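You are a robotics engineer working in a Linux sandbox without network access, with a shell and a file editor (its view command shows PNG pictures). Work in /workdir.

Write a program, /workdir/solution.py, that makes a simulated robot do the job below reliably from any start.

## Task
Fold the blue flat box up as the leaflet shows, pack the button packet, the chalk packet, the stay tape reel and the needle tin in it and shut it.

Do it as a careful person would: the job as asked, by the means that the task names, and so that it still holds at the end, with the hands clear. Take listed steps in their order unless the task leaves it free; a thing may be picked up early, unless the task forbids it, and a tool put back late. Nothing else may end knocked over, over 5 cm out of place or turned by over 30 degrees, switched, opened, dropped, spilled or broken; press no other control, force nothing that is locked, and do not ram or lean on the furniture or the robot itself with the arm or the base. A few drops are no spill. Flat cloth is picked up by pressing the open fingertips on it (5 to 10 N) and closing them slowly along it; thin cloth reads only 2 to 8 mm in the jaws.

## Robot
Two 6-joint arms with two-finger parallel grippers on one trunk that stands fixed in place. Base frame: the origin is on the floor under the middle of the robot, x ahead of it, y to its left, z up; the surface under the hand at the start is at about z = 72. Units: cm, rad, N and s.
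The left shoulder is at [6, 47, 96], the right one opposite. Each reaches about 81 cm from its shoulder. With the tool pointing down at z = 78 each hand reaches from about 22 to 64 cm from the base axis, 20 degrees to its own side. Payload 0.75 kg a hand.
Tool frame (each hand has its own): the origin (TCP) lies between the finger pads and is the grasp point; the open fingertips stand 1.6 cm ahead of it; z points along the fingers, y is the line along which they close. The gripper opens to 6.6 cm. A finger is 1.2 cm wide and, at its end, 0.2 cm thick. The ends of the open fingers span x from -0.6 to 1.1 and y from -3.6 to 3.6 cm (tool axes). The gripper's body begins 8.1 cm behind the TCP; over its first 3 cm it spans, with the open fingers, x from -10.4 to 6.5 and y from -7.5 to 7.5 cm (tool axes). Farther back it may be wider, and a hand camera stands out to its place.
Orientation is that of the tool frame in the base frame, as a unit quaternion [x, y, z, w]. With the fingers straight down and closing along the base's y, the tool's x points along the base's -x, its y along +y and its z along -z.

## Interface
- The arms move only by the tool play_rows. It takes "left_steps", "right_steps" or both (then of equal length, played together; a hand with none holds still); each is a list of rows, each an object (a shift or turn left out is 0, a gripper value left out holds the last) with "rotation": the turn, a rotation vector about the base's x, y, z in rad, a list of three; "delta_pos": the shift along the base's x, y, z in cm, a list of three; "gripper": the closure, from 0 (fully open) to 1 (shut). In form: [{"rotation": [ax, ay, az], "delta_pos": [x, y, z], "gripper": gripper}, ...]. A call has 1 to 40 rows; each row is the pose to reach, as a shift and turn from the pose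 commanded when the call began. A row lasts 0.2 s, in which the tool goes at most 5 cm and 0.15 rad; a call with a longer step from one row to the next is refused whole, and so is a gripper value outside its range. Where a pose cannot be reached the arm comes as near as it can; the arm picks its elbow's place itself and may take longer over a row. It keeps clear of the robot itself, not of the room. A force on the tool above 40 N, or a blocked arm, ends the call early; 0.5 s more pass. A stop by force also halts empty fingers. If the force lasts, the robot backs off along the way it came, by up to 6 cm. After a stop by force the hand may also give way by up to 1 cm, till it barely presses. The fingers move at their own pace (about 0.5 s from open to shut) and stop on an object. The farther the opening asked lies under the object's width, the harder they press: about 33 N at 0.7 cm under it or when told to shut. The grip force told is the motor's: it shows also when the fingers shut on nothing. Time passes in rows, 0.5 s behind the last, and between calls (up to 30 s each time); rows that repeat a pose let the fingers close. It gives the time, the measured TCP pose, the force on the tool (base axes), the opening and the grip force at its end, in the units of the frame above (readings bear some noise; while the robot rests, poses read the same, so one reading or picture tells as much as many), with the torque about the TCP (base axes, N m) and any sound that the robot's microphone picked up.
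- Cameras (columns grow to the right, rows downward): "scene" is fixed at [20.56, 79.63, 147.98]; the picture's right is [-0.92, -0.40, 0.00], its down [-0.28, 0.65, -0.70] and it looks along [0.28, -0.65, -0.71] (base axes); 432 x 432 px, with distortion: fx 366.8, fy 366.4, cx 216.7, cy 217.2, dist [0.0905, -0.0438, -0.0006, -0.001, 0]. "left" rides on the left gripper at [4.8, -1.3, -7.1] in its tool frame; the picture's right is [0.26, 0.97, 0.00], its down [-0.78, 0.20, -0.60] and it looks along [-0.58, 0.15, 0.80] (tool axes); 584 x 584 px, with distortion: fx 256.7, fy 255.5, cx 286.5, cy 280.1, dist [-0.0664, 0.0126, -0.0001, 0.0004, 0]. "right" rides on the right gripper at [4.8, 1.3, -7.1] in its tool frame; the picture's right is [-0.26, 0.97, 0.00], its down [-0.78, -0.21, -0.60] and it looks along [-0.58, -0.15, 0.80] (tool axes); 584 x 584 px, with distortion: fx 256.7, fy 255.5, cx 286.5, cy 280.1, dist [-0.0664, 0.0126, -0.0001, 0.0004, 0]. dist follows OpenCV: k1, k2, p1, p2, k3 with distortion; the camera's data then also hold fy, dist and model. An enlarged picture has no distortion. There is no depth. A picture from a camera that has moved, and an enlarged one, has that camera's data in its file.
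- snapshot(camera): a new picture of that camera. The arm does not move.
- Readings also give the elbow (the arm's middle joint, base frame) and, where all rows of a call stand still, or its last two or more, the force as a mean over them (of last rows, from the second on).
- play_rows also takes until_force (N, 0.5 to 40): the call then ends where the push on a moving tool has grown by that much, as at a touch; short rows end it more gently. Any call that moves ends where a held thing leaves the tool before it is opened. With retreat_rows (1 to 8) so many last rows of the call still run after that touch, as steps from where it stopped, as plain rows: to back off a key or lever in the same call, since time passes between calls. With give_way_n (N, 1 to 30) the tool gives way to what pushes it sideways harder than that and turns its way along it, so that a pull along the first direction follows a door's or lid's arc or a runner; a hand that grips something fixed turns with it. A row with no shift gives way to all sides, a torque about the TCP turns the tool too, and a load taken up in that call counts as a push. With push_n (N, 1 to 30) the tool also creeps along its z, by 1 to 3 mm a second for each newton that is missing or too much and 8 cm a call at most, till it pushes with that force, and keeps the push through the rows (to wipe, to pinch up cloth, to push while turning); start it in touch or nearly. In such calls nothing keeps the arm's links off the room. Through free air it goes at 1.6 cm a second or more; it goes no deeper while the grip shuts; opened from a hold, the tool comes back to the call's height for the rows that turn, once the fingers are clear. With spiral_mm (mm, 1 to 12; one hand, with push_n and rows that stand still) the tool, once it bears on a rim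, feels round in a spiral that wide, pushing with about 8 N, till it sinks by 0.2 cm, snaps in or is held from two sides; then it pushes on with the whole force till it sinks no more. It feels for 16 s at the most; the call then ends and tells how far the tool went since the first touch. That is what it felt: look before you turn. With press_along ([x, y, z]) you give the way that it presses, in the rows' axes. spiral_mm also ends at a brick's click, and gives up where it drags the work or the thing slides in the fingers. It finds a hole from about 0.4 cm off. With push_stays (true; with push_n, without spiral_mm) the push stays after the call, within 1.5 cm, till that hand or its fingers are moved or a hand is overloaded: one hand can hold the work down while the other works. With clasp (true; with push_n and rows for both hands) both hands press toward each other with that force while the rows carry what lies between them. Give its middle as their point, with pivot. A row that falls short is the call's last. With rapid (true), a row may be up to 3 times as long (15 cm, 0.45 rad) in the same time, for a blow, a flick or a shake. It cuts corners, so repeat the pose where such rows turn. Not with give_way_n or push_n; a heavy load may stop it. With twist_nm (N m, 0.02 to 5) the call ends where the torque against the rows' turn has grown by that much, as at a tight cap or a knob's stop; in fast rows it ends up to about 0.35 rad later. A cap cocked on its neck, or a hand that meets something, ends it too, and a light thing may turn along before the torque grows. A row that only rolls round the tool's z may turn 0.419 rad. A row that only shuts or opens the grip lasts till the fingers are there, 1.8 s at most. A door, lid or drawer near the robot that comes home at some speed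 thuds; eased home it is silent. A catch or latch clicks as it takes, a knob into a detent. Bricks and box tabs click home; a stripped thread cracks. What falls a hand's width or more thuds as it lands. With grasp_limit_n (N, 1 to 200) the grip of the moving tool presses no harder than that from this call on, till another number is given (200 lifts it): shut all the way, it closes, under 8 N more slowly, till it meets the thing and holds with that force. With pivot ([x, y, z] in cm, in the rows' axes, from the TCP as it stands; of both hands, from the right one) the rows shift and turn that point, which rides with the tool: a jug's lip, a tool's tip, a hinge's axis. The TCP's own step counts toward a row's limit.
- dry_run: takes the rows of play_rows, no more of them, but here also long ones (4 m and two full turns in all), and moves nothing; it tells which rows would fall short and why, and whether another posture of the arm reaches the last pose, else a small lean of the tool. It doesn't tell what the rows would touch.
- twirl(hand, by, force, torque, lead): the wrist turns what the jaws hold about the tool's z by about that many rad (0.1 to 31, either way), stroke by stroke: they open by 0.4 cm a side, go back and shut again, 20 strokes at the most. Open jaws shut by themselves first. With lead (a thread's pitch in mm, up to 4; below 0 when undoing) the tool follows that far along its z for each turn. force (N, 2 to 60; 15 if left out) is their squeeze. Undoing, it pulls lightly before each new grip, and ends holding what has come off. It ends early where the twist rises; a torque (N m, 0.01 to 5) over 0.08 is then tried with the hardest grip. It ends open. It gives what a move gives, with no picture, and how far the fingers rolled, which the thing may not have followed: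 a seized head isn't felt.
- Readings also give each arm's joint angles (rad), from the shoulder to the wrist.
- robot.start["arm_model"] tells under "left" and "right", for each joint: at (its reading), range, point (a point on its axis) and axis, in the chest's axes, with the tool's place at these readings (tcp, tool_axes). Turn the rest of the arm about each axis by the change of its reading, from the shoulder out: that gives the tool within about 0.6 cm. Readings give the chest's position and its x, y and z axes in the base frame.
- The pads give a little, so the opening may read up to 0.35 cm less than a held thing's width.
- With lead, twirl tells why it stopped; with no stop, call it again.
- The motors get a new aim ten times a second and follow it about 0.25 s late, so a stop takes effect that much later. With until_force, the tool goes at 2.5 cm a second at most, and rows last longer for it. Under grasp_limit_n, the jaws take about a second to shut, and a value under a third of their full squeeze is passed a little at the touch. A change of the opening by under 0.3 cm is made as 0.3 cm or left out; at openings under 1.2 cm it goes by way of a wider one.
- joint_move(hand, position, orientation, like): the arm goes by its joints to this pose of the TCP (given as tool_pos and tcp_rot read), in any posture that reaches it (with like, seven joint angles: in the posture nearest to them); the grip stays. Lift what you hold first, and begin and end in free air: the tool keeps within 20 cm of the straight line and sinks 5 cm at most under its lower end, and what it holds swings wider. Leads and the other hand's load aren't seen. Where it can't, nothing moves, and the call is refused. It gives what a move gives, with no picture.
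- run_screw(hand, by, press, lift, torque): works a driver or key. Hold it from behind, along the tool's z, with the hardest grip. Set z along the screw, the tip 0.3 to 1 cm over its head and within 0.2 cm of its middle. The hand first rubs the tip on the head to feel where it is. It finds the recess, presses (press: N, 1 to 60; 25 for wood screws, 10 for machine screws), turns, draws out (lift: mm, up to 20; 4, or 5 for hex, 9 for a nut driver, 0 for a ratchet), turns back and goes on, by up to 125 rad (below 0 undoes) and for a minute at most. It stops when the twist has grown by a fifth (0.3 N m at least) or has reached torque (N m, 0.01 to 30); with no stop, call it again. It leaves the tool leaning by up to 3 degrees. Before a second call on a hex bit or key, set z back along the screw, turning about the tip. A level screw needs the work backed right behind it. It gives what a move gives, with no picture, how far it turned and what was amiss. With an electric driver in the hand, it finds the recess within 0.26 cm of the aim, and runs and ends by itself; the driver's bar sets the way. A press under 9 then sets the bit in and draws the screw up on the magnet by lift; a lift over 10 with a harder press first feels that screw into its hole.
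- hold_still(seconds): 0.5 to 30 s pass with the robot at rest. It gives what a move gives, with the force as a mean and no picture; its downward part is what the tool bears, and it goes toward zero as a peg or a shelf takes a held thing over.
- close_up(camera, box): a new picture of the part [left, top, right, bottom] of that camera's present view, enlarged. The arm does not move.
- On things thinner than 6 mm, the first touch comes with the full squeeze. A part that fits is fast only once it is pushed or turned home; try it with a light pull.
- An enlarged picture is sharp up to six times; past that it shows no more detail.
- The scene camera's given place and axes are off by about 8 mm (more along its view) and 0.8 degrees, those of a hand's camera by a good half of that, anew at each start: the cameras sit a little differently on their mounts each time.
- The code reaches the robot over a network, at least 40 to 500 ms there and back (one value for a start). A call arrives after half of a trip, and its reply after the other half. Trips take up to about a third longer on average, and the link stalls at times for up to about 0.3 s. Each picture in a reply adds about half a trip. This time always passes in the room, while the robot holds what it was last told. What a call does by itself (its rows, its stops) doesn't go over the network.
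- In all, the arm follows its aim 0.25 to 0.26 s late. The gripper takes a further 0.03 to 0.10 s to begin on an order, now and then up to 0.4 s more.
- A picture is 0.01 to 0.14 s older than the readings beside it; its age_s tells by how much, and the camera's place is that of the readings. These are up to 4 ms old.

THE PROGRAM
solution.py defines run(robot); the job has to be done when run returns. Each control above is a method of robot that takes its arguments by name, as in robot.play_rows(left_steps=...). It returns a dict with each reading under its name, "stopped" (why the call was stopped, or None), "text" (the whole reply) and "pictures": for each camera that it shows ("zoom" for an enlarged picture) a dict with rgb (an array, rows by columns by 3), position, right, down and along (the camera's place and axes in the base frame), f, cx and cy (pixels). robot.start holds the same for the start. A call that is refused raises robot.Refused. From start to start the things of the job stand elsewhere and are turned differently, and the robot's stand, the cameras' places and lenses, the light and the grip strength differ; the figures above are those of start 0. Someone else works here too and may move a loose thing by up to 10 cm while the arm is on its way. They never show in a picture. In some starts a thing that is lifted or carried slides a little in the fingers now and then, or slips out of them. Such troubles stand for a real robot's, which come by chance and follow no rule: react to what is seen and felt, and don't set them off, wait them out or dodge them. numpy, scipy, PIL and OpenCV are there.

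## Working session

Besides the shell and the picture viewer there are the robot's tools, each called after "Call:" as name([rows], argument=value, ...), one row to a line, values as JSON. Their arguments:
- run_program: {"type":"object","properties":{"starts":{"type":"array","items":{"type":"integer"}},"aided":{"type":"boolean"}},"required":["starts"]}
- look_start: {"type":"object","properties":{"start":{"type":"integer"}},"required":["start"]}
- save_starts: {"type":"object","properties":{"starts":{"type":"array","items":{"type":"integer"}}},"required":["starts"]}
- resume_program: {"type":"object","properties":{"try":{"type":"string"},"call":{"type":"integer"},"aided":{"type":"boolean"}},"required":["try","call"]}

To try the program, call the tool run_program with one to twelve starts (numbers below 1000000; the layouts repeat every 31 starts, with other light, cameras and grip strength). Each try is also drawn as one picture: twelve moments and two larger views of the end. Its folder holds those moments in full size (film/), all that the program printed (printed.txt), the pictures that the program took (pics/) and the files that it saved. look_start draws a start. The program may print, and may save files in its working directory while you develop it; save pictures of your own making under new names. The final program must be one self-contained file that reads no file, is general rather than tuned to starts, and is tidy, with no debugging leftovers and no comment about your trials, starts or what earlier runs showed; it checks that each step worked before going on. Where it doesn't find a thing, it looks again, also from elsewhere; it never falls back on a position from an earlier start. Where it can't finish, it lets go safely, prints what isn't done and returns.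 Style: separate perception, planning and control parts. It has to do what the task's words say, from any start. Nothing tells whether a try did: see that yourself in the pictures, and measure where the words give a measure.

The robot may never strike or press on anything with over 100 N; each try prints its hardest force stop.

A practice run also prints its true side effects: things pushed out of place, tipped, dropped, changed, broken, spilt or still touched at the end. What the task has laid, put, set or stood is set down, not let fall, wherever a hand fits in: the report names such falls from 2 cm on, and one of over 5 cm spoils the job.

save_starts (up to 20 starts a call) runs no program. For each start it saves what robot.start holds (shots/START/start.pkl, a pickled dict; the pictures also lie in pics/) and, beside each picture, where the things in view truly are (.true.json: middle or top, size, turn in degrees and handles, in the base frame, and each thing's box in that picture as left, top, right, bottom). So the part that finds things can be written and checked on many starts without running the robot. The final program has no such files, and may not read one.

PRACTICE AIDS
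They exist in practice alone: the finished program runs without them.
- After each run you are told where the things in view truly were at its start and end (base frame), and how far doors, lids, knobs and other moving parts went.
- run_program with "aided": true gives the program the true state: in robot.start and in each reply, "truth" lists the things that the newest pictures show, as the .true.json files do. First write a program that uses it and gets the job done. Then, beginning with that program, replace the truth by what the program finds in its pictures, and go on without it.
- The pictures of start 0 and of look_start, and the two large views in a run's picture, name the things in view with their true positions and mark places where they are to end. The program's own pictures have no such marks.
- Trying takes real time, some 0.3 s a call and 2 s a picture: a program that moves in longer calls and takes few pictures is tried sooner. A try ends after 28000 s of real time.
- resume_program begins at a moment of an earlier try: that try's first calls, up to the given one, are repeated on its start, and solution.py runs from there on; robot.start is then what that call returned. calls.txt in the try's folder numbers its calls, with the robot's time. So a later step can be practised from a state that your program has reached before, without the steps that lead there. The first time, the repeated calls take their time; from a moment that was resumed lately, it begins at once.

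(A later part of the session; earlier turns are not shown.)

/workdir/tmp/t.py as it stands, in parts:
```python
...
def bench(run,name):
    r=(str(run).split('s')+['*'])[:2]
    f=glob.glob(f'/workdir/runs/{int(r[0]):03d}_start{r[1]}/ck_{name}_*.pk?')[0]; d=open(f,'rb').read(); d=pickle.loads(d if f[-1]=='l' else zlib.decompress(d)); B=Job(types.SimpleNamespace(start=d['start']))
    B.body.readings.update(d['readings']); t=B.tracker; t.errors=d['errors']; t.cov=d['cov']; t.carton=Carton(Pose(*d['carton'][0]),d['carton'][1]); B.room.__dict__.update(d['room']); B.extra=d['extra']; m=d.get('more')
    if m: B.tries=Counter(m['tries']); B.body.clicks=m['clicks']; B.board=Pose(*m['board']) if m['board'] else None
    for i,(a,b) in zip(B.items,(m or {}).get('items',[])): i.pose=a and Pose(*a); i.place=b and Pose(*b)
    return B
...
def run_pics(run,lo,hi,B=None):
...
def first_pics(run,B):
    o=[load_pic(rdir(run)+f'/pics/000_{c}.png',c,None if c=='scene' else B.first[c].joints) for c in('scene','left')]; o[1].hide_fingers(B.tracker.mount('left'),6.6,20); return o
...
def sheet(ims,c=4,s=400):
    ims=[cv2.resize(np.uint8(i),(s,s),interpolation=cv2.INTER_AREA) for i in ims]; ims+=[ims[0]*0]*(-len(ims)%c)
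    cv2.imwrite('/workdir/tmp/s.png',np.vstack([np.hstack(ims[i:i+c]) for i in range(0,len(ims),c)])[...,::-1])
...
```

```bash
cd /workdir; cat tmp/b.py; cat src/h_reach.py; cat src/l_packing.py
```

```text
exec(open('/workdir/tmp/t.py').read())
ims=[]
for run in RUNS:
    B=bench(run,'m00'); P=first_pics(run,B)+run_pics(run,1,21,B); bare=bare_table(B.tracker,P); t=B.tracker
    warm=seen=0
    for picture in P:
        camera, tint = t.camera(picture)[0], tints(picture.smooth)
        wood = (tint[..., 0] < 0.0) & (tint[..., 1] > 0.2)
        warm += seen_from_above(picture, camera, np.float32(wood * (1 - picture.hidden)), BOARD_Z)
        seen += seen_from_above(picture, camera, np.float32(1 - picture.hidden), BOARD_Z)
    b=find_board(t,P,bare); print(run,b and (b.p.round(1),round(b.yaw)),'edge',B.room.edge,'far',B.room.far)
    ims.append(topview(np.dstack([255*warm/(seen+.5),110*bare+60*B.room.free,90*(seen>.5)+120*(B.room.heights<5)])[20:260,10:200]))
sheet(ims,4,400)


# ---------------------------------------------------------------- planning: what an arm can do, and where

PLATFORM_FRONT, PLATFORM_HEIGHT = 17.5, 12.0
TIGHTEST_ELBOW = 2.87
HAND_POINTS = np.array([[x, y, z] for x in (-3, 3) for y in (-7.5, 7.5) for z in (-8.1, -11)]
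                       + [[-10.4, y, z] for y in (-2.3, 2.3) for z in (-8.1, -12)] + [[6.5, 0, -7]]
                       + [[x, y, -20] for x in (-4, 4) for y in (-4, 4)])


def stacked(poses):
    return np.array([pose.p for pose in poses]), np.array([pose.R for pose in poses])


def tool_at(tip, z, y):
    """The tool pose with the middle between the fingertips at this point."""
    R = axes_from(z, y)
    return Pose(tip - R @ [TIP_X, 0, TIP_Z], R)


def map_values(grid, points):
    cells = np.int32((points[..., :2] - GRID_ORIGIN) / CELL + 0.5)
    return grid[np.clip(cells[..., 1], 0, len(grid) - 1), np.clip(cells[..., 0], 0, grid.shape[1] - 1)]


class Room:
    """What the hands and the carton have to keep clear of."""

    UNKNOWN_HEIGHT = 10.0

    def __init__(self):
        self.edge, self.far, self.low = PLATFORM_FRONT, 62.0, 0.0
        self.free = np.zeros(GRID_X.shape, np.uint8)
        self.space, self.space_aloft, self.heights = np.zeros((3, *GRID_X.shape), np.float32)

    def learn(self, bare, carton):
        """Take in the bare table: its near edge, the leaflet's foot, and where things may stand."""
        under = cv2.dilate(covered_cells(carton.corners().values()), disc(3))
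        labels = cv2.connectedComponents(bare | under | self.free)[1]
        self.free = np.uint8(labels == np.median(labels[under > 0]))
        rows = (bare & self.free)[np.abs(GRID_Y[:, 0] - 20) < 35] > 0
        self.edge = float(np.percentile(GRID_X[0, rows[rows.any(1)].argmax(1)], 20))
        self.free[GRID_X < self.edge + 2] = 1
        blocked = (self.free == 0) & (GRID_X > 55) & (np.abs(GRID_Y - 25) < 15)
        self.far = float(GRID_X[blocked].min(initial=75.0))
        self.space = cv2.distanceTransform(self.free, cv2.DIST_L2, 5) * CELL
        self.heights = np.float32(self.space < 1.0) * self.UNKNOWN_HEIGHT

    def lower(self, outline, height):
        """Note that nothing within this outline stands higher, so that the hands and the lid may pass over it."""
        cells = covered_cells([outline])
        self.heights[cells > 0] = np.minimum(self.heights[cells > 0], height)
        self.space_aloft, self.low = cv2.distanceTransform(self.free | cells, cv2.DIST_L2, 5) * CELL, height

    def clearance(self, p, R):
        """For tool poses, the least room left round the hand's body, in cm."""
        points = p[..., None, :] + np.einsum("...ij,nj->...ni", R, HAND_POINTS)
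        x, y, z = np.moveaxis(points - TABLE_Z * EZ, -1, 0)
        gaps = [z + 1.5 - map_values(self.heights, points), np.maximum(x - PLATFORM_FRONT, z - PLATFORM_HEIGHT),
                np.maximum(self.far - x + 0.25 * z, -15 - y)]
        return np.min(gaps, (0, -1))

    def berth(self, points):
        """For sets of the carton's points, the least room left round them, in cm."""
        aloft = map_values(self.space_aloft, points) * (points[..., 2] > TABLE_Z + self.low + 1.0)
        return np.minimum(np.maximum(map_values(self.space, points), aloft), points[..., 0] - PLATFORM_FRONT).min(-1)


def path_merit(linkage, room, p, R):
    """For paths (second last axis of p): the joints along the better wrist posture, and an ease from 1 down.

    Below 0 the path is out of reach, runs into a joint's limit or the room, or spins the wrist too fast.
    """
    first = linkage.solve(p[..., 0, :], R[..., 0, :, :])[0]
    clear = room.clearance(p, R).min(-1) / 3.0
    options = []
    for start in (first, linkage.flipped(first)):
        q, spare = linkage.track(p, R, start)
        jerk = np.abs(np.diff(q, axis=-2, prepend=q[..., :1, :])).max((-1, -2))
        terms = [clear, (spare.min(-1) - 1.0) / 7.0, (linkage.slack(q).min(-1) - 0.08) / 0.4, (0.75 - jerk) / 0.5,
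                 (TIGHTEST_ELBOW - q[..., 2].max(-1)) / 0.25]
        options.append((q, np.minimum(np.min(terms, 0), 1.0) - 0.03 * np.abs(q[..., 3]).mean(-1)))
    (q0, ease0), (q1, ease1) = options
    return np.where((ease0 >= ease1)[..., None, None], q0, q1), np.maximum(ease0, ease1)


def view_poses(mount, target, distance, slopes):
    """Tool poses from which the hand camera has the target just above the fingertips."""
    sight_in_tool = unit(mount.R @ [0, -0.22, 1])
    poses = []
    for slope in slopes:
        for bearing in np.arange(0, 360, 45 if slope < 80 else 120):
            sight = -np.array([cosd(slope) * cosd(bearing), cosd(slope) * sind(bearing), sind(slope)])
            for roll in np.arange(0, 360, 45):
                R = axes_from(sight, [cosd(roll), sind(roll), 0]) @ axes_from(sight_in_tool, EY).T
                if R[2, 2] < -0.55:
                    poses.append(Pose(target - distance * sight - R @ mount.p, R))
    return poses


def reachable_views(tracker, room, hand, target, distance, slopes, floor):
    """Easy poses, with their joints, that show the target and keep the fingers off the carton and above the floor.

    If there are only a few at this distance, those from farther off are added.
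    """
    rim, views = rim_points(tracker.carton), []
    for farther in (0, 5, 10):
        poses = view_poses(tracker.mount(hand), target, distance + farther, slopes)
        p, R = stacked(poses)
        q, ease = path_merit(tracker.linkages[hand], room, p[:, None], R[:, None])
        good = np.flatnonzero((ease > 0.3) & (p[:, 2] > floor) & (np.abs(q[:, 0, 3]) < 1.9))
        views += [(poses[i], q[i, 0]) for i in good if tool_gap(poses[i], rim) > 2.0]
        if len(views) > 9:
            break
    return [pose for pose, _ in views], np.array([q for _, q in views]).reshape(-1, 6)


def calibration_postures(tracker, room, hand, target, start, count):
    """Postures that show the target and differ from each other as much as may be, in a handy order."""
    _, options = reachable_views(tracker, room, hand, target, 28, (50, 70), TABLE_Z + 12)
    options = options[np.abs(options[:, 5]) < 2.4]
    chosen, weights = [start], np.array([2, 2, 2, 1, 2, 0.7])
    for _ in range(min(count, len(options))):
        gaps = np.min([np.linalg.norm((options - q) * weights, axis=1) for q in chosen], 0)
        chosen.append(options[gaps.argmax()])
    return sorted(chosen[1:], key=lambda q: q[3] + 0.3 * q[5])


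def telling_view(tracker, room, hand, template, start, folds, taken):
    """The posture from which the hand camera tells most about these folds and the carton's place."""
    carton, mount = tracker.carton, tracker.mount(hand)
    corners = carton.corners()
    target = np.mean([corners[name].mean(0) for name in ["floor", *folds]], 0)
    poses, options = reachable_views(tracker, room, hand, target, 27, (52, 68), ceiling(carton))
    if not poses:
        return None
    nearby = np.argsort(np.abs(options - start).sum(1))[:32]
    placed, merits = carton.placements(), []
    for index in nearby:
        camera = poses[index] @ mount
        chosen, points, _, _ = visible_rim(carton, camera.p)
        pixels = template.project(points, camera)
        seen = template.in_view(pixels, 10) & (sample(template.fingers, pixels[None], 1.0)[0] < 0.1)
        merit = np.log(seen.sum() + 5.0) - 0.12 * np.abs(options[index] - start).sum()
        for name in folds:
            swing = np.cross(placed[name].R @ PANELS[name].axis, points - placed[name](PANELS[name].hinge))
            motion = np.linalg.norm(template.project(points + 0.02 * swing, camera) - pixels, axis=1)
            merit += 0.5 * np.log((motion ** 2)[seen & RIM_MOVED_BY[chosen, FOLDS.index(name)]].sum() + 1) / len(folds)
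        merits.append(merit - sum(3 * np.exp(-np.linalg.norm(camera.p - eye) / 12) for eye in taken))
    return options[nearby[np.argmax(merits)]]


# ---------------------------------------------------------------- planning: packing and shutting

PLACES = [(x, y, CARD / 2) for y in (3.6, -2.2) for x in (-3.9, 3.9)]
LEANS = (0, 15, -15, 28, -28, 40, -40)
HOOK_OPENING, FLUSH = 5.5, 177.5
CARRY_Z = TABLE_Z + 8.5
AJAR = {"back wall": 90.0, "lid": 56.0}
TUCKED = {"back wall": 90.0, "lid": 83.0, "lid flap": 92.0}
SHUT = {"back wall": 89.0, "lid": 91.0, "lid flap": 88.0, "left lid wing": 88.0, "right lid wing": 88.0}
STANCES = {(flip, lean): abs(lean) / 140 for lean in (0, 24, -24) for flip in FLIPS}
SPRUNG_OPEN = {"back wall": 50.0, "lid": 50.0}


def grip_pose(foot, azimuth, lean):
    """The tool at an item's flanks: closing along this azimuth in the item's frame, and leaning about that line."""
    across = turn_deg(EZ, azimuth)[:, 0]
    down = turn_deg(across, lean) @ -EZ
    return foot @ tool_at(1.15 * EZ + (0.7 - 0.5 * sind(abs(lean))) * down / cosd(lean), down, across)


def pick_ways(carton, item, others, lean):
    """Grips on an item whose fingers keep off the other items and the carton."""
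    azimuths = range(0, 360, 30 if item.is_round else 90)
    things = np.vstack([rim_points(carton, 1)] + [other.pose(other.outline()[0] + ITEM_HEIGHT * EZ) for other in others])
    ways = []
    for azimuth in azimuths:
        pose = grip_pose(item.pose, azimuth, lean)
        fingers = pose([[TIP_X, side * 3.7, TIP_Z - 0.5] for side in (-1, 1)])
        gap = np.linalg.norm((fingers[:, None] - things)[..., :2], axis=-1).min()
        if gap > 0.5 and hand_gap(pose, things) > 0.5:
            span = item.width if azimuth % 180 else item.length
            cost = max(0.0, 1.5 - gap) / 3 + (span - item.width) / 10 + lean ** 2 / 7000
            ways.append(Way([pose], [carton], 0.0, cost, CARRY_Z))
    return ways


def place_ways(carton, place, lean):
    """Lower an item straight down to its place, with the fingers closing parallel to the front wall."""
    foot = carton.pose @ Pose(place)
    ways = []
    for azimuth in (0, 180):
        pose = grip_pose(foot, azimuth, lean)
        shank = carton.pose.inverse()(pose.p - 3.0 / cosd(lean) * pose.R[:, 2])
        if shank[1] > -4.6:
            ways.append(Way([pose.shifted(7 * EZ), pose], [carton] * 2, 0.0, 0.0, CARRY_Z, foot=foot))
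    return ways


def transfer_ways(carton, pick, place):
    """Lift an item, carry it level and lower it, turning it either way round; low if nothing stands in the way."""
    start, end = pick.poses[0], place.poses[-1]
    yaw, points, ways = Pose(R=end.R @ start.R.T).yaw, rim_points(carton), []
    for spun in (yaw, yaw - 360 * np.sign(yaw)):
        shares = np.linspace(0, 1, int(max(abs(spun) / 12, np.linalg.norm(end.p - start.p) / 3)) + 2)
        track = start.p + np.outer(shares, end.p - start.p)
        near = np.linalg.norm((track[:, None] - points)[..., :2], axis=-1).min(0) < 4.0
        height = max(CARRY_Z, points[near, 2].max(initial=0.0) + 3.5)
        carry = [Pose([x, y, height], turn_deg(EZ, share * spun) @ start.R) for share, (x, y, _) in zip(shares, track)]
        poses = [start, *carry, end]
        ways.append(Way(poses, [carton] * len(poses), 0.0, pick.cost + (height - CARRY_Z) / 50, CARRY_Z, foot=place.foot))
    return ways


def is_inside(item, carton):
    """Whether an item lies in the tray, clear of where the lid's wings and flap go down."""
    x, y, _ = carton.pose.inverse()(item.pose(item.outline()[0])).T
    return np.abs(x).max() < 8.2 and y.min() > -5.8 and y.max() < 7.5


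def free_places(carton, others):
    """The places in the tray at which no other item is in the way of an item and the fingers."""
    points = np.vstack([[99.0] * 3] + [carton.pose.inverse()(item.pose(item.outline()[0])) for item in others])
    return [place for place in PLACES if (np.abs(points - place)[:, :2] - [3.7, 2.6]).max(1).min() > 0]


def rated(ways, linkage, room):
    """The ways that an arm can follow, each after its ease as lessened by its cost, the best first."""
    eases = [way.merit(linkage, room)[1][0] if way.fits() else -1.0 for way in ways]
    return sorted(((min(ease, 0.6) * np.exp(-2 * way.cost), way) for ease, way in zip(eases, ways) if ease > 0.1),
                  key=lambda entry: -entry[0])


def grips_for(carton, item, others, linkages, room):
    """For each hand and lean with which the item can be picked up, the rated ways to do so."""
    grips = {(hand, lean): rated(pick_ways(carton, item, others, lean), linkages[hand], room)
             for hand in linkages for lean in LEANS}
    return {key: picks for key, picks in grips.items() if picks}


def best_transfer(carton, grips, place, linkages, room):
    """The ease, the hand and the way that best bring an item to the place."""
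    pairs = [(min(picking, placing), hand, pick, way) for (hand, lean), picks in grips.items()
             for placing, way in rated(place_ways(carton, place, lean), linkages[hand], room)
             for picking, pick in picks[:6]]
    options = [(-1.0, None, None)]
    for hope, hand, pick, way in sorted(pairs, key=lambda pair: -pair[0])[:20]:
        options += [(ease, hand, way) for ease, way in rated(transfer_ways(carton, pick, way), linkages[hand], room)]
        if any(ease > 0.7 * hope for ease, _, _ in options):
            break
    return max(options, key=lambda option: option[0])


def worth(ease):
    return np.interp(ease, [0.0, 0.04, 0.5], [0, 1, 1.6])


def packing_plan(carton, grips, places, linkages, room):
    """For as many items as may be, each to its own place: ease, hand, way and item; the hardest comes first.

    The front places suit fewer grips, so they are given away first.
    """
    options = {(item, place): (*best_transfer(carton, grips[item], place, linkages, room), item)
               for item in grips for place in places}
    count = min(len(grips), len(places))
    pairs = max((list(zip(items, order)) for items in combinations(grips, count) for order in permutations(places, count)),
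                key=lambda pairs: sum(worth(options[pair][0]) * (1 - 0.02 * pair[1][1]) for pair in pairs))
    return sorted((options[pair] for pair in pairs if options[pair][1]), key=lambda option: option[0])


def lid_slope(carton):
    return carton.angles["back wall"] + carton.angles["lid"]


def is_tucked(carton):
    """The lid stays down by itself only when its flap is caught behind the front wall."""
    return lid_slope(carton) > 166


def hook_pose(carton, flip, lean, steepest):
    """The upper fingertip lies on the outside of the lid, the lower one behind the back wall."""
    crease, slope = carton.crease("back wall"), lid_slope(carton)
    along = np.interp(slope, [72, 100], [11.7, 5.0])
    overhang = (PANELS["lid"].length - along) * np.tan(np.radians(max(0.0, 200 - steepest - slope)))
    standoff = CARD / 2 + np.interp(slope, [110, 150], [0.25, 0.05]) + overhang
    point = crease.inverse()(carton.placements()["lid"](PANELS["lid"].hinge + [0, along, -standoff]))[[0, 2]]
    backing = np.degrees(np.arcsin(np.clip((CARD / 2 - point[0]) / HOOK_OPENING, 0, 1)))
    return fork_pose(crease, flip, -1, point, min(steepest, 180 - backing), HOOK_OPENING, lean)


def lid_at(carton, slope, flap=None):
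    return carton.changed({"lid": slope - carton.angles["back wall"], "lid flap": flap or carton.angles["lid flap"]})


def hook_ways(carton):
    """From behind, push the back wall up and the lid over till it is ajar."""
    upright = carton.changed({"back wall": 88.0, "lid": np.clip(carton.angles["lid"], 12.0, 50.0)})
    states = morph(carton.changed({"lid": carton.angles["lid"] - 7}), upright, carton.changed(AJAR), step=4.0)
    return [Way([hook_pose(state, *stance, steepest) for state in states], states, cost=cost + extra,
                stance=(*stance, steepest)) for stance, cost in STANCES.items() for steepest, extra in ((135, 0.0), (125, 0.1))]


# The upper fingertip rides on the lid while the lower one bends the flap in and then draws out over the front wall.
# Lid's slope, flap's angle, upper fingertip's distance from the flap's crease, tool's slope, opening.
TUCK_KEYS = {"meet": [(136, 64, 1.0, 76, 4.6), (156, 64, 1.0, 76, 4.2)],
             "tuck": [(156, 78, 1.4, 62, 3.3), (156, 118, 2.1, 44, 2.7), (168, 112, 1.8, 44, 2.0)],
             "free": [(169, 95, 1.5, 55, 3.0), (170, 92, 1.5, 60, 4.4), (178, 92, 1.5, 60, 4.4)],
             "home": [(166, 92, 1.5, 60, 4.4), (180.5, 90, 1.5, 60, 4.4)]}


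def tuck_parts(carton, stance, deeper=0.0):
    """For each part of the tuck, the poses of the hand in front, each with its opening and the carton's state."""
    (flip, lean), crease, length = stance, carton.crease("front wall"), PANELS["lid"].length
    ajar = carton if lid_slope(carton) > 130 else carton.changed(AJAR)
    keys = {"back": [((0.45, 3.0), 55, 0.3, carton)],
            "rise": [((4.0, 7.0), 55, 0.3, ajar), ((3.5, 14.5), 65, 4.6, ajar)]}
    for part, rows in TUCK_KEYS.items():
        for slope, flap, behind, tool_slope, opening in rows:
            state = lid_at(ajar, max(slope, min(lid_slope(ajar), 165) * (part == "tuck")), flap)
            along = length - behind - deeper * (flap > 100)
            point = crease.inverse()(state.placements()["lid"](PANELS["lid"].hinge + [0, along, -CARD / 2]))
            keys.setdefault(part, []).append((point[[0, 2]], tool_slope, opening, state))
    return {part: [(fork_pose(crease, flip, -1, point, 180 - slope, opening, lean), opening, state)
                   for point, slope, opening, state in rows] for part, rows in keys.items()}


def tuck_ways(carton):
    """From the front: back the tray, rise over the lid when that is ajar, and shut it with its flap tucked in."""
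    courses = {stance: list(zip(*sum(tuck_parts(carton, stance).values(), []))) for stance in STANCES}
    return [Way(list(poses), list(states), cost=STANCES[stance], clears=TABLE_Z + 9, stance=stance)
            for stance, (poses, _, states) in courses.items()]


def home_ways(carton):
    """Press down a lid whose flap is tucked in."""
    return [Way([key[0] for key in tuck_parts(carton, stance)["home"]], [carton] * 2, 2.0, cost, stance=stance)
            for stance, cost in STANCES.items()]


def shutting_hands(yaw):
    """The hand that works in front of a box that is turned so, and the hand that works behind it."""
    return ("right", "left") if cosd(yaw) > 0 else ("left", "right")


def shutting_ease(sites, linkages):
    eases = []
    for yaw in (0, 180):
        front, back = (linkages[hand] for hand in shutting_hands(yaw))
        ease = sites.ease(tuck_ways(sites.carton), front, cosd(sites.yaws + sites.carton.pose.yaw - yaw) > 0.4)
        eases.append(np.minimum(ease, sites.ease(hook_ways(sites.carton), back, ease > 0.1)))
    return np.max(eases, 0)


def packing_scores(sites, linkages, places, grips):
    """Scores each site by how many items can be brought to it with their grips, and by how it suits the shutting."""
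    shutting = np.clip(shutting_ease(sites, linkages) / 0.4, 0, 1)
    if not grips:
        return 3 * shutting
    wanted = np.abs(wrap_deg(sites.yaws + sites.carton.pose.yaw)) < 60
    placing = {(place, hand, lean): sites.ease(place_ways(sites.carton, place, lean), linkages[hand], wanted)
               for place in places for hand, lean in {key for options in grips for key in options}}
    packing = [{place: np.max([0 * shutting] + [np.minimum(picks[0][0], placing[place, hand, lean] - 0.12)
                                                for (hand, lean), picks in options.items()], 0) for place in places}
               for options in grips]
    scores = np.max([sum(worth(item[place]) for item, place in zip(packing, order)) for order in permutations(places)], 0)
    return scores + 2 * shutting * (scores > 1)
```

```bash
cd /workdir; cat src/d_vision.py src/e_tracker.py src/f_search.py
```

```text
# ---------------------------------------------------------------- perception: pictures and edges

def disc(radius):
    return cv2.getStructuringElement(cv2.MORPH_ELLIPSE, (2 * radius + 1, 2 * radius + 1))


def sample(image, pixels, outside=0.0):
    pixels = np.float32(np.clip(pixels, -1e4, 1e4))
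    return cv2.remap(image, pixels[..., 0], pixels[..., 1], cv2.INTER_LINEAR, borderValue=outside)


class Picture:
    """A camera picture with its lens, and maps of what is card and what is robot."""

    def __init__(self, camera, data, joints=None):
        self.camera, self.joints, self.rgb = camera, joints, data["rgb"]
        self.pose = Pose(data["position"], axes_from(data["along"], data["down"]))
        self.focal = np.array([data["f"], data.get("fy", data["f"])])
        self.centre = np.array([data["cx"], data["cy"]])
        self.dist = np.array(data.get("dist", np.zeros(5)), float)
        self.size = np.array(self.rgb.shape[1::-1])
        self.smooth = cv2.GaussianBlur(np.float32(self.rgb), (0, 0), 0.8)
        red, green, blue = cv2.split(self.smooth)
        self.blue = blue - (red + green) / 2
        self.card = np.float32((blue > 1.04 * green + 1) & (blue + 6 > np.interp(blue, [170, 235], [1.4, 1.15]) * (red + 6)))
        self.edgeless = cv2.erode(np.maximum(self.card, self.smooth.max(-1) < 28), disc(3))
        self.chroma = self.smooth.max(-1) - self.smooth.min(-1)
        self.hidden = self.fingers = np.zeros_like(self.blue)
        grey = np.uint8((self.smooth.max(-1) < 115) & (self.chroma < 0.14 * self.smooth.max(-1) + 6))
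        self.hide(cv2.morphologyEx(grey, cv2.MORPH_OPEN, disc(5)), 3)

    def hide(self, mask, margin):
        self.hidden = np.maximum(self.hidden, cv2.dilate(mask, disc(margin)))

    def hide_fingers(self, mount, opening, margin):
        mask = np.zeros(self.blue.shape, np.uint8)
        for side in (-1, 1):
            corners = finger_corners(opening, side)
            edges = np.linspace(corners[:-4], corners[4:], 6).reshape(-1, 3)
            edges = edges[mount.inverse()(edges)[:, 2] > 1.0]
            outline = np.vstack([self.project(edges, mount), [self.centre + [400 * side, 400]]])
            cv2.fillConvexPoly(mask, cv2.convexHull(np.int32(outline)), 1)
        self.fingers = np.float32(mask)
        self.hide(mask, margin)

    def hide_load(self, mount):
        """Leave out where a thing between the fingertips may show."""
        mask = np.zeros(self.blue.shape, np.uint8)
        corners = [[x, y, z] for x in (-3.0, 3.5) for y in (-2.8, 2.8) for z in (-1.0, 3.5)]
        self.hide(cv2.fillConvexPoly(mask, cv2.convexHull(np.int32(self.project(corners, mount))), 1), 3)

    def project(self, points, pose):
        """Pixels of points; far outside the picture for what is not ahead of the lens."""
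        local = pose.inverse()(points)
        flat = local[..., :2] / np.maximum(local[..., 2:], 1e-3)
        r2 = np.minimum((flat ** 2).sum(-1, keepdims=True), 4.0)
        return flat * (1 + self.dist[0] * r2 + self.dist[1] * r2 ** 2) * self.focal + self.centre

    def slopes(self, points, pose):
        """Pixel change per cm of the points' motion."""
        pixels = self.project(points, pose)
        return np.stack([self.project(points + 0.01 * e, pose) - pixels for e in np.eye(3)], -1) * 100

    def rays(self, pixels, pose):
        bent = (np.asarray(pixels, float) - self.centre) / self.focal
        flat = bent
        for _ in range(8):
            r2 = (flat ** 2).sum(-1, keepdims=True)
            flat = bent / (1 + self.dist[0] * r2 + self.dist[1] * r2 ** 2)
        return np.concatenate([flat, np.ones_like(r2)], -1) @ pose.R.T

    def in_view(self, pixels, margin=0):
        return ((pixels >= margin) & (pixels < self.size - 1 - margin)).all(-1)


def design_rim(spacing=0.45):
    """Points along all panel edges: panel, place, outward direction and the panel across a crease."""
    names, rim = list(PANELS), []
    for name, panel in PANELS.items():
        joined = [other for other in names if PANELS[other].parent == name or panel.parent == other]
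        holes = [anticlockwise(slot)[::-1] for slot in SLOTS] if name == "floor" else []
        for outline in [panel.outline] + holes:
            for a, b in zip(outline, np.roll(outline, -1, 0)):
                count = int(np.linalg.norm(b - a) / spacing)
                outward = unit([b[1] - a[1], a[0] - b[0]])
                for share in (np.arange(count) + 0.5) / max(count, 1):
                    point = a + share * (b - a)
                    if name == "inner wall" and outward[1] < -0.9 and TAB_SPAN[0] < abs(point[0]) < TAB_SPAN[1]:
                        continue
                    across = [other for other in joined
                              if inside_polygon((point + 0.05 * outward)[None], PANELS[other].outline)[0] > 0]
                    rim.append((names.index(name), [*point, 0], [*outward, 0], names.index((across + [name])[0])))
    return [np.array(column) for column in zip(*rim)]


RIM_PANEL, RIM_POINT, RIM_OUTWARD, RIM_ACROSS = design_rim()
RIM_MOVED_BY = np.array([[fold in lineage(name) for fold in FOLDS] for name in PANELS])[RIM_PANEL]


def visible_rim(carton, eye):
    """The rim points at which a blue face ends as seen from the eye: indices, places, outward steps, normals."""
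    placed = list(carton.placements().values())
    R, p = np.array([q.R for q in placed]), np.array([q.p for q in placed])
    facing = np.sign(((eye - p) * R[:, :, 2]).sum(1))
    normal = R[RIM_PANEL, :, 2] * facing[RIM_PANEL, None]
    points = np.einsum("nij,nj->ni", R[RIM_PANEL], RIM_POINT) + p[RIM_PANEL] + normal * CARD / 2
    outward = np.einsum("nij,nj->ni", R[RIM_PANEL], RIM_OUTWARD)
    sight = eye - points
    keep = (RIM_ACROSS == RIM_PANEL) | (facing[RIM_ACROSS] != facing[RIM_PANEL])
    keep &= (sight * normal).sum(1) > 0.12 * np.linalg.norm(sight, axis=1)
    for index, (panel, pose) in enumerate(zip(PANELS.values(), placed)):
        start, way = pose.inverse()(points), sight @ pose.R
        share = (facing[index] * CARD / 2 - start[:, 2]) / np.where(np.abs(way[:, 2]) < 1e-6, 1e-6, way[:, 2])
        hit = start[:, :2] + share[:, None] * way[:, :2]
        blocks = (share * np.linalg.norm(sight, axis=1) > 0.25) & (share < 1) & (RIM_PANEL != index)
        keep &= ~(blocks & (inside_polygon(hit, panel.outline) > -0.15))
    chosen = np.flatnonzero(keep)
    return chosen, points[chosen], outward[chosen], normal[chosen]


def find_edges(picture, pixels, normals, reach):
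    """How far along each normal the blue really ends (nan where no clear edge lies within reach)."""
    steps = np.arange(-reach - 3.0, reach + 3.5)
    line = pixels[:, None] + steps[None, :, None] * normals[:, None]
    blue, card, hidden = sample(picture.blue, line), sample(picture.card, line), sample(picture.hidden, line, 1.0)
    drop = blue[:, 1:-3] - blue[:, 3:-1]
    level = np.maximum(np.maximum(blue[:, :-4], blue[:, 1:-3]), 12.0)
    clear = (drop > 0.25 * level) & (np.maximum(card[:, :-4], card[:, 1:-3]) > 0.5)
    clear &= np.maximum(hidden[:, :-4], hidden[:, 4:]) < 0.1
    peak = clear[:, 1:-1] & (drop[:, 1:-1] >= drop[:, :-2]) & (drop[:, 1:-1] > drop[:, 2:])
    places = steps[3:-3]
    best = np.where(peak, np.abs(places), np.inf).argmin(1)
    rows = np.arange(len(pixels))
    before, top, after = drop[rows, best], drop[rows, best + 1], drop[rows, best + 2]
    fine = 0.5 * (before - after) / np.minimum(before - 2 * top + after, -1e-3)
    return np.where(peak[rows, best], places[best] + fine, np.nan)


def edge_evidence(picture, camera, carton, reach):
    """Rim points in open view: indices, places, pixel change per cm of their motion, pixel misses."""
    chosen, points, outward, faces = visible_rim(carton, camera.p)
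    pixels = picture.project(points, camera)
    seen = picture.in_view(pixels, 4) & (sample(picture.hidden, pixels[None], 1.0)[0] < 0.1)
    chosen, points, outward, faces, pixels = (a[seen] for a in (chosen, points, outward, faces, pixels))
    if len(chosen) == 0:
        return chosen, points, points, np.zeros(0)
    slopes = picture.slopes(points, camera)
    along = np.einsum("nij,nj->ni", slopes, np.cross(faces, outward))
    normals = along[:, ::-1] * [1, -1] / (np.linalg.norm(along, axis=1, keepdims=True) + 1e-9)
    normals *= np.sign((np.einsum("nij,nj->ni", slopes, outward) * normals).sum(1))[:, None]
    return chosen, points, np.einsum("ni,nij->nj", normals, slopes), find_edges(picture, pixels, normals, reach)


def find_fingertips(pictures, mount):
    """Tool points and pixels of the open fingers' foremost corners, from pictures with changing backdrops."""
    chroma = np.median([picture.chroma for picture in pictures], 0)
    found = []
    for side in (-1, 1):
        corners = finger_corners(FULL_OPENING, side)
        apex, low, back = pictures[0].project(corners[[0, 1, 7]], mount)
        ahead = unit(unit(apex - low) + unit(apex - back))
        left, top = np.int32(apex) - 45
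        window = chroma[top:top + 90, left:left + 90]
        grey = np.uint8(window < np.percentile(window, [5, 75]).mean())
        _, labels, stats, _ = cv2.connectedComponentsWithStats(grey)
        pixels = np.argwhere(labels == 1 + stats[1:, cv2.CC_STAT_AREA].argmax())[:, ::-1] + [left, top]
        foremost = pixels[np.argsort(pixels @ ahead)[-3:]].mean(0) + 1.2 * ahead
        if np.linalg.norm(foremost - apex) < 38:
            found.append((corners[0], foremost))
    return found


# ---------------------------------------------------------------- perception: calibration and tracking

BLOCK = {"left": slice(0, 12), "right": slice(12, 24), "scene": slice(24, 30)}
PLACE, ANGLES, UNKNOWNS = slice(30, 36), slice(36, 36 + len(FOLDS)), 36 + len(FOLDS)
HAND_SPREAD = [*np.radians([0.6, 0.6, 0.8, 2.0, 2.0, 3.0]), 0.45, 0.45, 0.45, *np.radians([0.4] * 3)]
SCENE_SPREAD = [1.0, 1.0, 1.0, *np.radians([0.8] * 3)]
SHAKE_SPREAD = np.array([0.05, 0.05, 0.05, *np.radians([0.1] * 3)])


class Tracker:
    """One joint estimate of the arms' joint offsets, the cameras' mounts and the carton's state."""

    def __init__(self, linkages, mounts):
        self.linkages, self.mounts = linkages, mounts
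        self.errors = np.zeros(30)
        self.carton = Carton.on_table(0, 0, 0)
        self.cov = np.diag(np.square([*HAND_SPREAD, *HAND_SPREAD, *SCENE_SPREAD, 3, 3, 0.1, 1e-3, 1e-3, 0.1,
                                      *[2e-3] * len(FOLDS)]))

    def adopt(self, other):
        self.errors, self.carton, self.cov = other.errors, other.carton, other.cov

    def offsets(self, hand):
        return self.errors[BLOCK[hand]][:6]

    def mount(self, hand):
        error = self.errors[BLOCK[hand]]
        return Pose(self.mounts[hand].p + error[6:9], turn(error[9:]) @ self.mounts[hand].R)

    def camera(self, picture):
        """Where the picture was really taken, and how that pose moves with the calibration."""
        error = self.errors[BLOCK[picture.camera]]
        if picture.camera == "scene":
            return Pose(picture.pose.p + error[:3], turn(error[3:]) @ picture.pose.R), np.eye(6)
        linkage = self.linkages[picture.camera]
        tool, points, axes = linkage.chain(picture.joints + error[:6])
        told = linkage.tool(picture.joints).inverse() @ picture.pose
        pose = tool @ Pose(told.p + error[6:9], turn(error[9:]) @ told.R)
        by_joints = np.vstack([np.cross(axes, pose.p - points).T, axes.T])
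        return pose, np.hstack([by_joints, np.kron(np.eye(2), tool.R)])

    def expecting(self, carton, shift, yaw, folds):
        """A copy that takes the carton to be like this, give or take cm, degrees and degrees for the named folds."""
        spread = np.zeros(UNKNOWNS)
        spread[PLACE] = shift, shift, 0, 0, 0, np.radians(yaw)
        spread[ANGLES] = np.radians([folds.get(name, 0.0) for name in FOLDS])
        other = copy.copy(self)
        other.carton, other.cov = carton, self.cov + np.diag(spread ** 2)
        if is_rolled(carton):
            fixed = [ANGLES.start + FOLDS.index(name) for name in LOCKED]
            other.carton = carton.changed(LOCKED)
            other.cov[fixed] = other.cov[:, fixed] = 0.0
            other.cov[fixed, fixed] = np.radians(0.3) ** 2
        return other

    def doubt(self, name):
        return np.degrees(np.sqrt(np.diag(self.cov)[ANGLES][FOLDS.index(name)]))

    def apply(self, errors, carton, change):
        self.errors = errors + change[:30]
        pose = Pose(carton.pose.p + change[PLACE][:3], turn(change[PLACE][3:]) @ carton.pose.R)
        angles = {name: carton.angles[name] + step for name, step in zip(FOLDS, np.degrees(change[ANGLES]))}
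        self.carton = Carton(pose, angles)

    def edge_rows(self, picture, shake, reach):
        """Linear equations from one picture: by the unknowns, by its own shake, and the misses."""
        camera, by_errors = self.camera(picture)
        camera = Pose(camera.p + shake[:3], turn(shake[3:]) @ camera.R)
        chosen, points, slopes, misses = edge_evidence(picture, camera, self.carton, reach)
        found = np.isfinite(misses)
        chosen, points, slopes, misses = chosen[found], points[found], slopes[found], misses[found]
        by_camera = -np.hstack([slopes, np.cross(points - camera.p, slopes)])
        rows = np.zeros((len(misses), UNKNOWNS))
        rows[:, BLOCK[picture.camera]] = by_camera @ by_errors
        rows[:, PLACE] = np.hstack([slopes, np.cross(points - self.carton.pose.p, slopes)])
        placed = self.carton.placements()
        hinges = np.array([placed[name](PANELS[name].hinge) for name in FOLDS])
        axes = np.array([placed[name].R @ PANELS[name].axis for name in FOLDS])
        swing = np.cross(axes, points[:, None] - hinges)
        rows[:, ANGLES] = np.einsum("nfi,ni->nf", swing, slopes) * RIM_MOVED_BY[chosen]
        return rows, by_camera, misses

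    def fit(self, pictures, reaches, guess=None):
        """Correct everything by the carton's edges, seeking them within ever fewer pixels."""
        errors, carton, prior = self.errors, self.carton, np.linalg.inv(self.cov)
        state = np.zeros(UNKNOWNS + 6 * len(pictures))
        if guess is not None:
            state[PLACE] = np.r_[guess.pose.p - carton.pose.p, rotvec_of(guess.pose.R @ carton.pose.R.T)]
            state[ANGLES] = np.radians([guess.angles[name] - carton.angles[name] for name in FOLDS])
        stiffness = np.diag(np.r_[np.zeros(UNKNOWNS), np.tile(SHAKE_SPREAD ** -2, len(pictures))])
        stiffness[:UNKNOWNS, :UNKNOWNS] = prior
        for reach in reaches:
            self.apply(errors, carton, state)
            blocks, misses = [], []
            for index, picture in enumerate(pictures):
                own = slice(UNKNOWNS + 6 * index, UNKNOWNS + 6 * index + 6)
                rows, by_camera, miss = self.edge_rows(picture, state[own], reach)
                blocks.append(np.pad(rows, ((0, 0), (0, 6 * len(pictures)))))
                blocks[-1][:, own] = by_camera
                misses.append(miss)
            rows, misses, step = np.vstack(blocks), np.concatenate(misses), np.zeros(len(state))
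            for _ in range(4):
                weights = 1 / (1 + ((misses - rows @ step) / (0.3 * reach)) ** 2) / (1.0 + 0.4 * reach) ** 2
                information = stiffness + rows.T @ (rows * weights[:, None])
                step = np.linalg.solve(information, rows.T @ (weights * misses) - stiffness @ state)
            state = state + step
        self.apply(errors, carton, state)
        self.cov = np.linalg.inv(information)[:UNKNOWNS, :UNKNOWNS]

    def fit_fingertips(self, hand, pictures):
        """Correct a hand camera's mount by where it shows the fingertips."""
        for point, pixel in find_fingertips(pictures, self.mount(hand)):
            mount = self.mount(hand)
            slopes = pictures[0].slopes(point[None], mount)[0]
            rows = np.zeros((2, UNKNOWNS))
            rows[:, BLOCK[hand]][:, 6:] = -np.hstack([slopes, np.cross(point - mount.p, slopes)])
            gain = self.cov @ rows.T @ np.linalg.inv(rows @ self.cov @ rows.T + 1.2 ** 2 * np.eye(2))
            self.apply(self.errors, self.carton, gain @ (pixel - pictures[0].project(point, mount)))
            self.cov = self.cov - gain @ rows @ self.cov

    def agreement(self, pictures, carton=None, fold=None, lenient=False):
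        """How many rim points (of those that a fold moves) lie on an edge, and how many should show.

        A lenient count does not miss them where blue lies on blue or in deep shade.
        """
        hits = total = 0
        for picture in pictures:
            camera = self.camera(picture)[0]
            chosen, points, _, misses = edge_evidence(picture, camera, carton or self.carton, 3)
            found = np.abs(misses) < 2.5
            counted = RIM_MOVED_BY[chosen, FOLDS.index(fold)] if fold else np.ones(len(chosen), bool)
            if lenient and len(chosen):
                counted &= found | (sample(picture.edgeless, picture.project(points, camera)[None])[0] < 0.5)
            hits, total = hits + (found & counted).sum(), total + counted.sum()
        return hits, total


# ---------------------------------------------------------------- perception: finding the carton

CELL = 0.5
GRID_X, GRID_Y = np.meshgrid(np.arange(-10, 100, CELL), np.arange(-70, 90, CELL))
GRID_ORIGIN = np.array([GRID_X[0, 0], GRID_Y[0, 0]])


def seen_from_above(picture, camera, image, height=TABLE_Z, outside=0.0):
    """A map of the picture laid out on the level grid at this height."""
    points = np.stack([GRID_X, GRID_Y, np.full_like(GRID_X, height)], -1)
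    pixels = picture.project(points, camera)
    sight = points - camera.p
    pixels[sight @ camera.R[:, 2] < 0.45 * np.linalg.norm(sight, axis=-1)] = -9
    return sample(image, pixels, outside)


def shape_matches(votes, outlines, yaws):
    """For each yaw: the best mean vote that the outlines cover, the yaw, and where they then lie."""
    half, matches = int(np.linalg.norm(np.vstack(outlines)[:, :2], axis=1).max() / CELL) + 2, []
    padded = np.pad(np.float32(votes), half)
    for yaw in yaws:
        shape = np.zeros((2 * half + 1, 2 * half + 1), np.float32)
        for outline in outlines:
            corners = outline[:, :2] @ turn_deg(EZ, yaw)[:2, :2].T
            cv2.fillConvexPoly(shape, np.int32((corners / CELL + half) * 16), 1.0, shift=4)
        _, score, _, cell = cv2.minMaxLoc(cv2.matchTemplate(padded, shape, cv2.TM_CCORR))
        matches.append((score / shape.sum(), yaw, np.array(cell) * CELL + GRID_ORIGIN))
    return sorted(matches, key=lambda match: -match[0])


def blank_guesses(tracker, pictures):
    """The two likeliest poses of the flat blank, end for end; none if too little of it shows."""
    votes = np.mean([seen_from_above(picture, tracker.camera(picture)[0], (2 * picture.card - 1) * (1 - picture.hidden))
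                     for picture in pictures], 0)
    matches = shape_matches(votes, [panel.outline for panel in PANELS.values()], np.arange(-180, 180, 4.0))
    other = next(match for match in matches if abs(wrap_deg(match[1] - matches[0][1])) > 120)
    return [Carton.on_table(*place, yaw) for score, yaw, place in (matches[0], other) if score > 0.15]


def rim_share(tracker, pictures, fold=None):
    hits, total = tracker.agreement(pictures, fold=fold, lenient=not fold)
    return hits / max(total, 8 if fold else 60)


def fit_blank(tracker, pictures):
    """Set the tracker, calibration and all, by pictures of the flat blank; gives the share of the rim found."""
    trials = []
    for guess in blank_guesses(tracker, pictures):
        trials.append(copy.copy(tracker))
        trials[-1].carton = guess
        trials[-1].fit(pictures, (40, 40, 30, 30, 20, 20, 14, 10, 7, 5, 3, 3))
    tracker.adopt(max(trials, key=lambda trial: rim_share(trial, pictures), default=tracker))
    return rim_share(tracker, pictures)


class Silhouettes:
    """Scores how well a carton's outline covers the blue in some pictures."""

    SHRINK = 3

    def __init__(self, tracker, pictures):
        self.views = [(picture, tracker.camera(picture)[0], cv2.resize(
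            (2 * picture.card - 1) * (1 - picture.hidden), None, fx=1 / self.SHRINK, fy=1 / self.SHRINK,
            interpolation=cv2.INTER_AREA)) for picture in pictures]

    def score(self, carton):
        outlines = [np.linspace(c, np.roll(c, -1, 0), 3, endpoint=False, axis=1).reshape(-1, 3)
                    for c in carton.corners().values()]
        points, cuts = np.vstack(outlines), np.cumsum([len(outline) for outline in outlines])[:-1]
        total = 0.0
        for picture, camera, votes in self.views:
            pixels = np.clip((picture.project(points, camera) + 0.5) / self.SHRINK - 0.5, -1e3, 1e3)
            shape = np.zeros(votes.shape, np.uint8)
            for outline in np.split(np.int32(pixels * 16), cuts):
                cv2.fillPoly(shape, [outline], 1, shift=4)
            total += votes[shape > 0].sum()
        return total

    def climb(self, carton, folds, steps=(4.0, 2.0, 1.0, 0.5, 0.25)):
        """The best cover near this carton, by shifting it, turning it and bending the named folds."""
        def varied(base, kind, amount):
            if kind in FOLDS:
                return base.changed({kind: base.angles[kind] + 6 * amount})
            shift, yaw = {"x": (EX, 0), "y": (EY, 0), "yaw": (0 * EX, 3)}[kind]
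            return base.changed(pose=Pose(base.pose.p + amount * shift, turn_deg(EZ, yaw * amount) @ base.pose.R))

        best = self.score(carton)
        for step in steps:
            for _ in range(8):
                before = best
                for kind in ["x", "y", "yaw"] + (list(folds) if step <= 2.0 else []):
                    for trial in (varied(carton, kind, step), varied(carton, kind, -step)):
                        score = self.score(trial)
                        if score > best + 3:
                            best, carton = score, trial
                            break
                if best == before:
                    break
        return carton


def scan_fold(tracker, pictures, carton, name, span):
    """The carton with one fold set to where its edges show best."""
    def merit(angle):
        hits, total = tracker.agreement(pictures, carton.changed({name: angle}), name)
        return (hits - 0.35 * total) - 4 * ((angle - tracker.carton.angles[name]) / span) ** 2

    angles = tracker.carton.angles[name] + np.arange(-span, span + 1, 3.0)
    return carton.changed({name: max(angles[(angles > -25) & (angles < 185)], key=merit)})


def follow_carton(prior, pictures):
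    """A copy of the tracker that is brought up to date with new pictures."""
    loose = [name for name in FOLDS if prior.doubt(name) > 4]
    rough, tracker = copy.copy(prior), copy.copy(prior)
    rough.fit(pictures, (10, 7, 5, 3), Silhouettes(prior, pictures).climb(prior.carton, loose))
    guess = rough.carton
    for name in loose:
        guess = scan_fold(prior, pictures, guess, name, min(3 * prior.doubt(name), 100))
    tracker.fit(pictures, (6, 5, 4, 3, 3), guess)
    return tracker


def is_convincing(tracker, pictures, folds):
    """Whether most of the rim lies on edges, also that of each of these folds."""
    shown = [name for name in folds if tracker.agreement(pictures, fold=name)[1] > 8]
    return rim_share(tracker, pictures) > 0.62 and all(rim_share(tracker, pictures, name) > 0.3 for name in shown)
```

```bash
cd /workdir; time python3 tmp/b.py; ls shots | head -40; ls runs | tail -12
```

```text
70s62 (array([ 53.5, -23.5,  72.8]), 52) edge 28.5 far 75.0
70s67 (array([ 39. , -24. ,  72.8]), 60) edge 23.0 far 75.0
79s68 (array([44.5,  0. , 72.8]), 24) edge 28.5 far 75.0
79s72 (array([37. ,  2.5, 72.8]), 12) edge 14.3 far 70.5
80s63 (array([ 40.5, -18. ,  72.8]), 24) edge 4.800000000000001 far 70.5
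80s71 (array([45. , -5.5, 72.8]), 4) edge 23.0 far 75.0
80s74 None edge 15.0 far 67.0
80s79 (array([ 45. , -11. ,  72.8]), 84) edge 18.5 far 67.0
0
1
10
11
12
13
14
15
16
17
18
19
2
3
4
5
6
7
8
9
073_start67
074_start67
075_start67
076_start67
077_start67
078_start67
079_start68
079_start72
080_start63
080_start71
080_start74
080_start79
real	0m10.745s
user	0m10.695s
sys	0m0.252s
```

View /workdir/tmp/s.png

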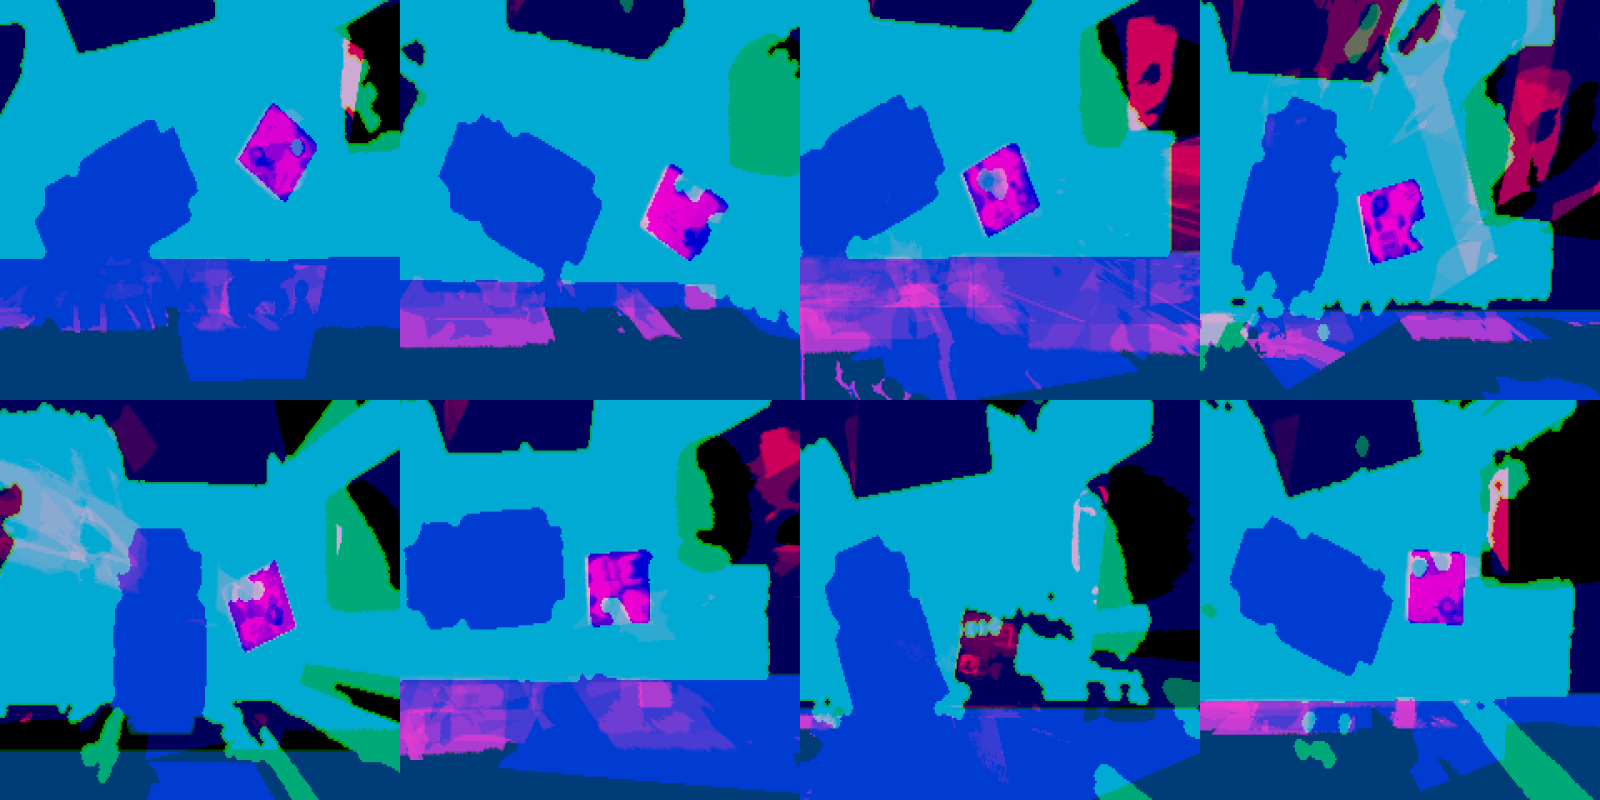

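```bash
cd /workdir; cat > tmp/b3.py <<'E'
exec(open('/workdir/tmp/t.py').read())
run=sys.argv[1]
B=bench(run,'m00'); P=first_pics(run,B)+run_pics(run,1,21,B)
print([(p.camera,getattr(p,'n',0)) for p in P])
sheet([p.rgb for p in P],4,380)
E
python3 tmp/b3.py 80s74
```

```text
[('scene', 0), ('left', 0), ('scene', 3), ('left', 4), ('left', 8), ('left', 10), ('left', 12), ('left', 14), ('left', 16), ('left', 18), ('scene', 20)]
```

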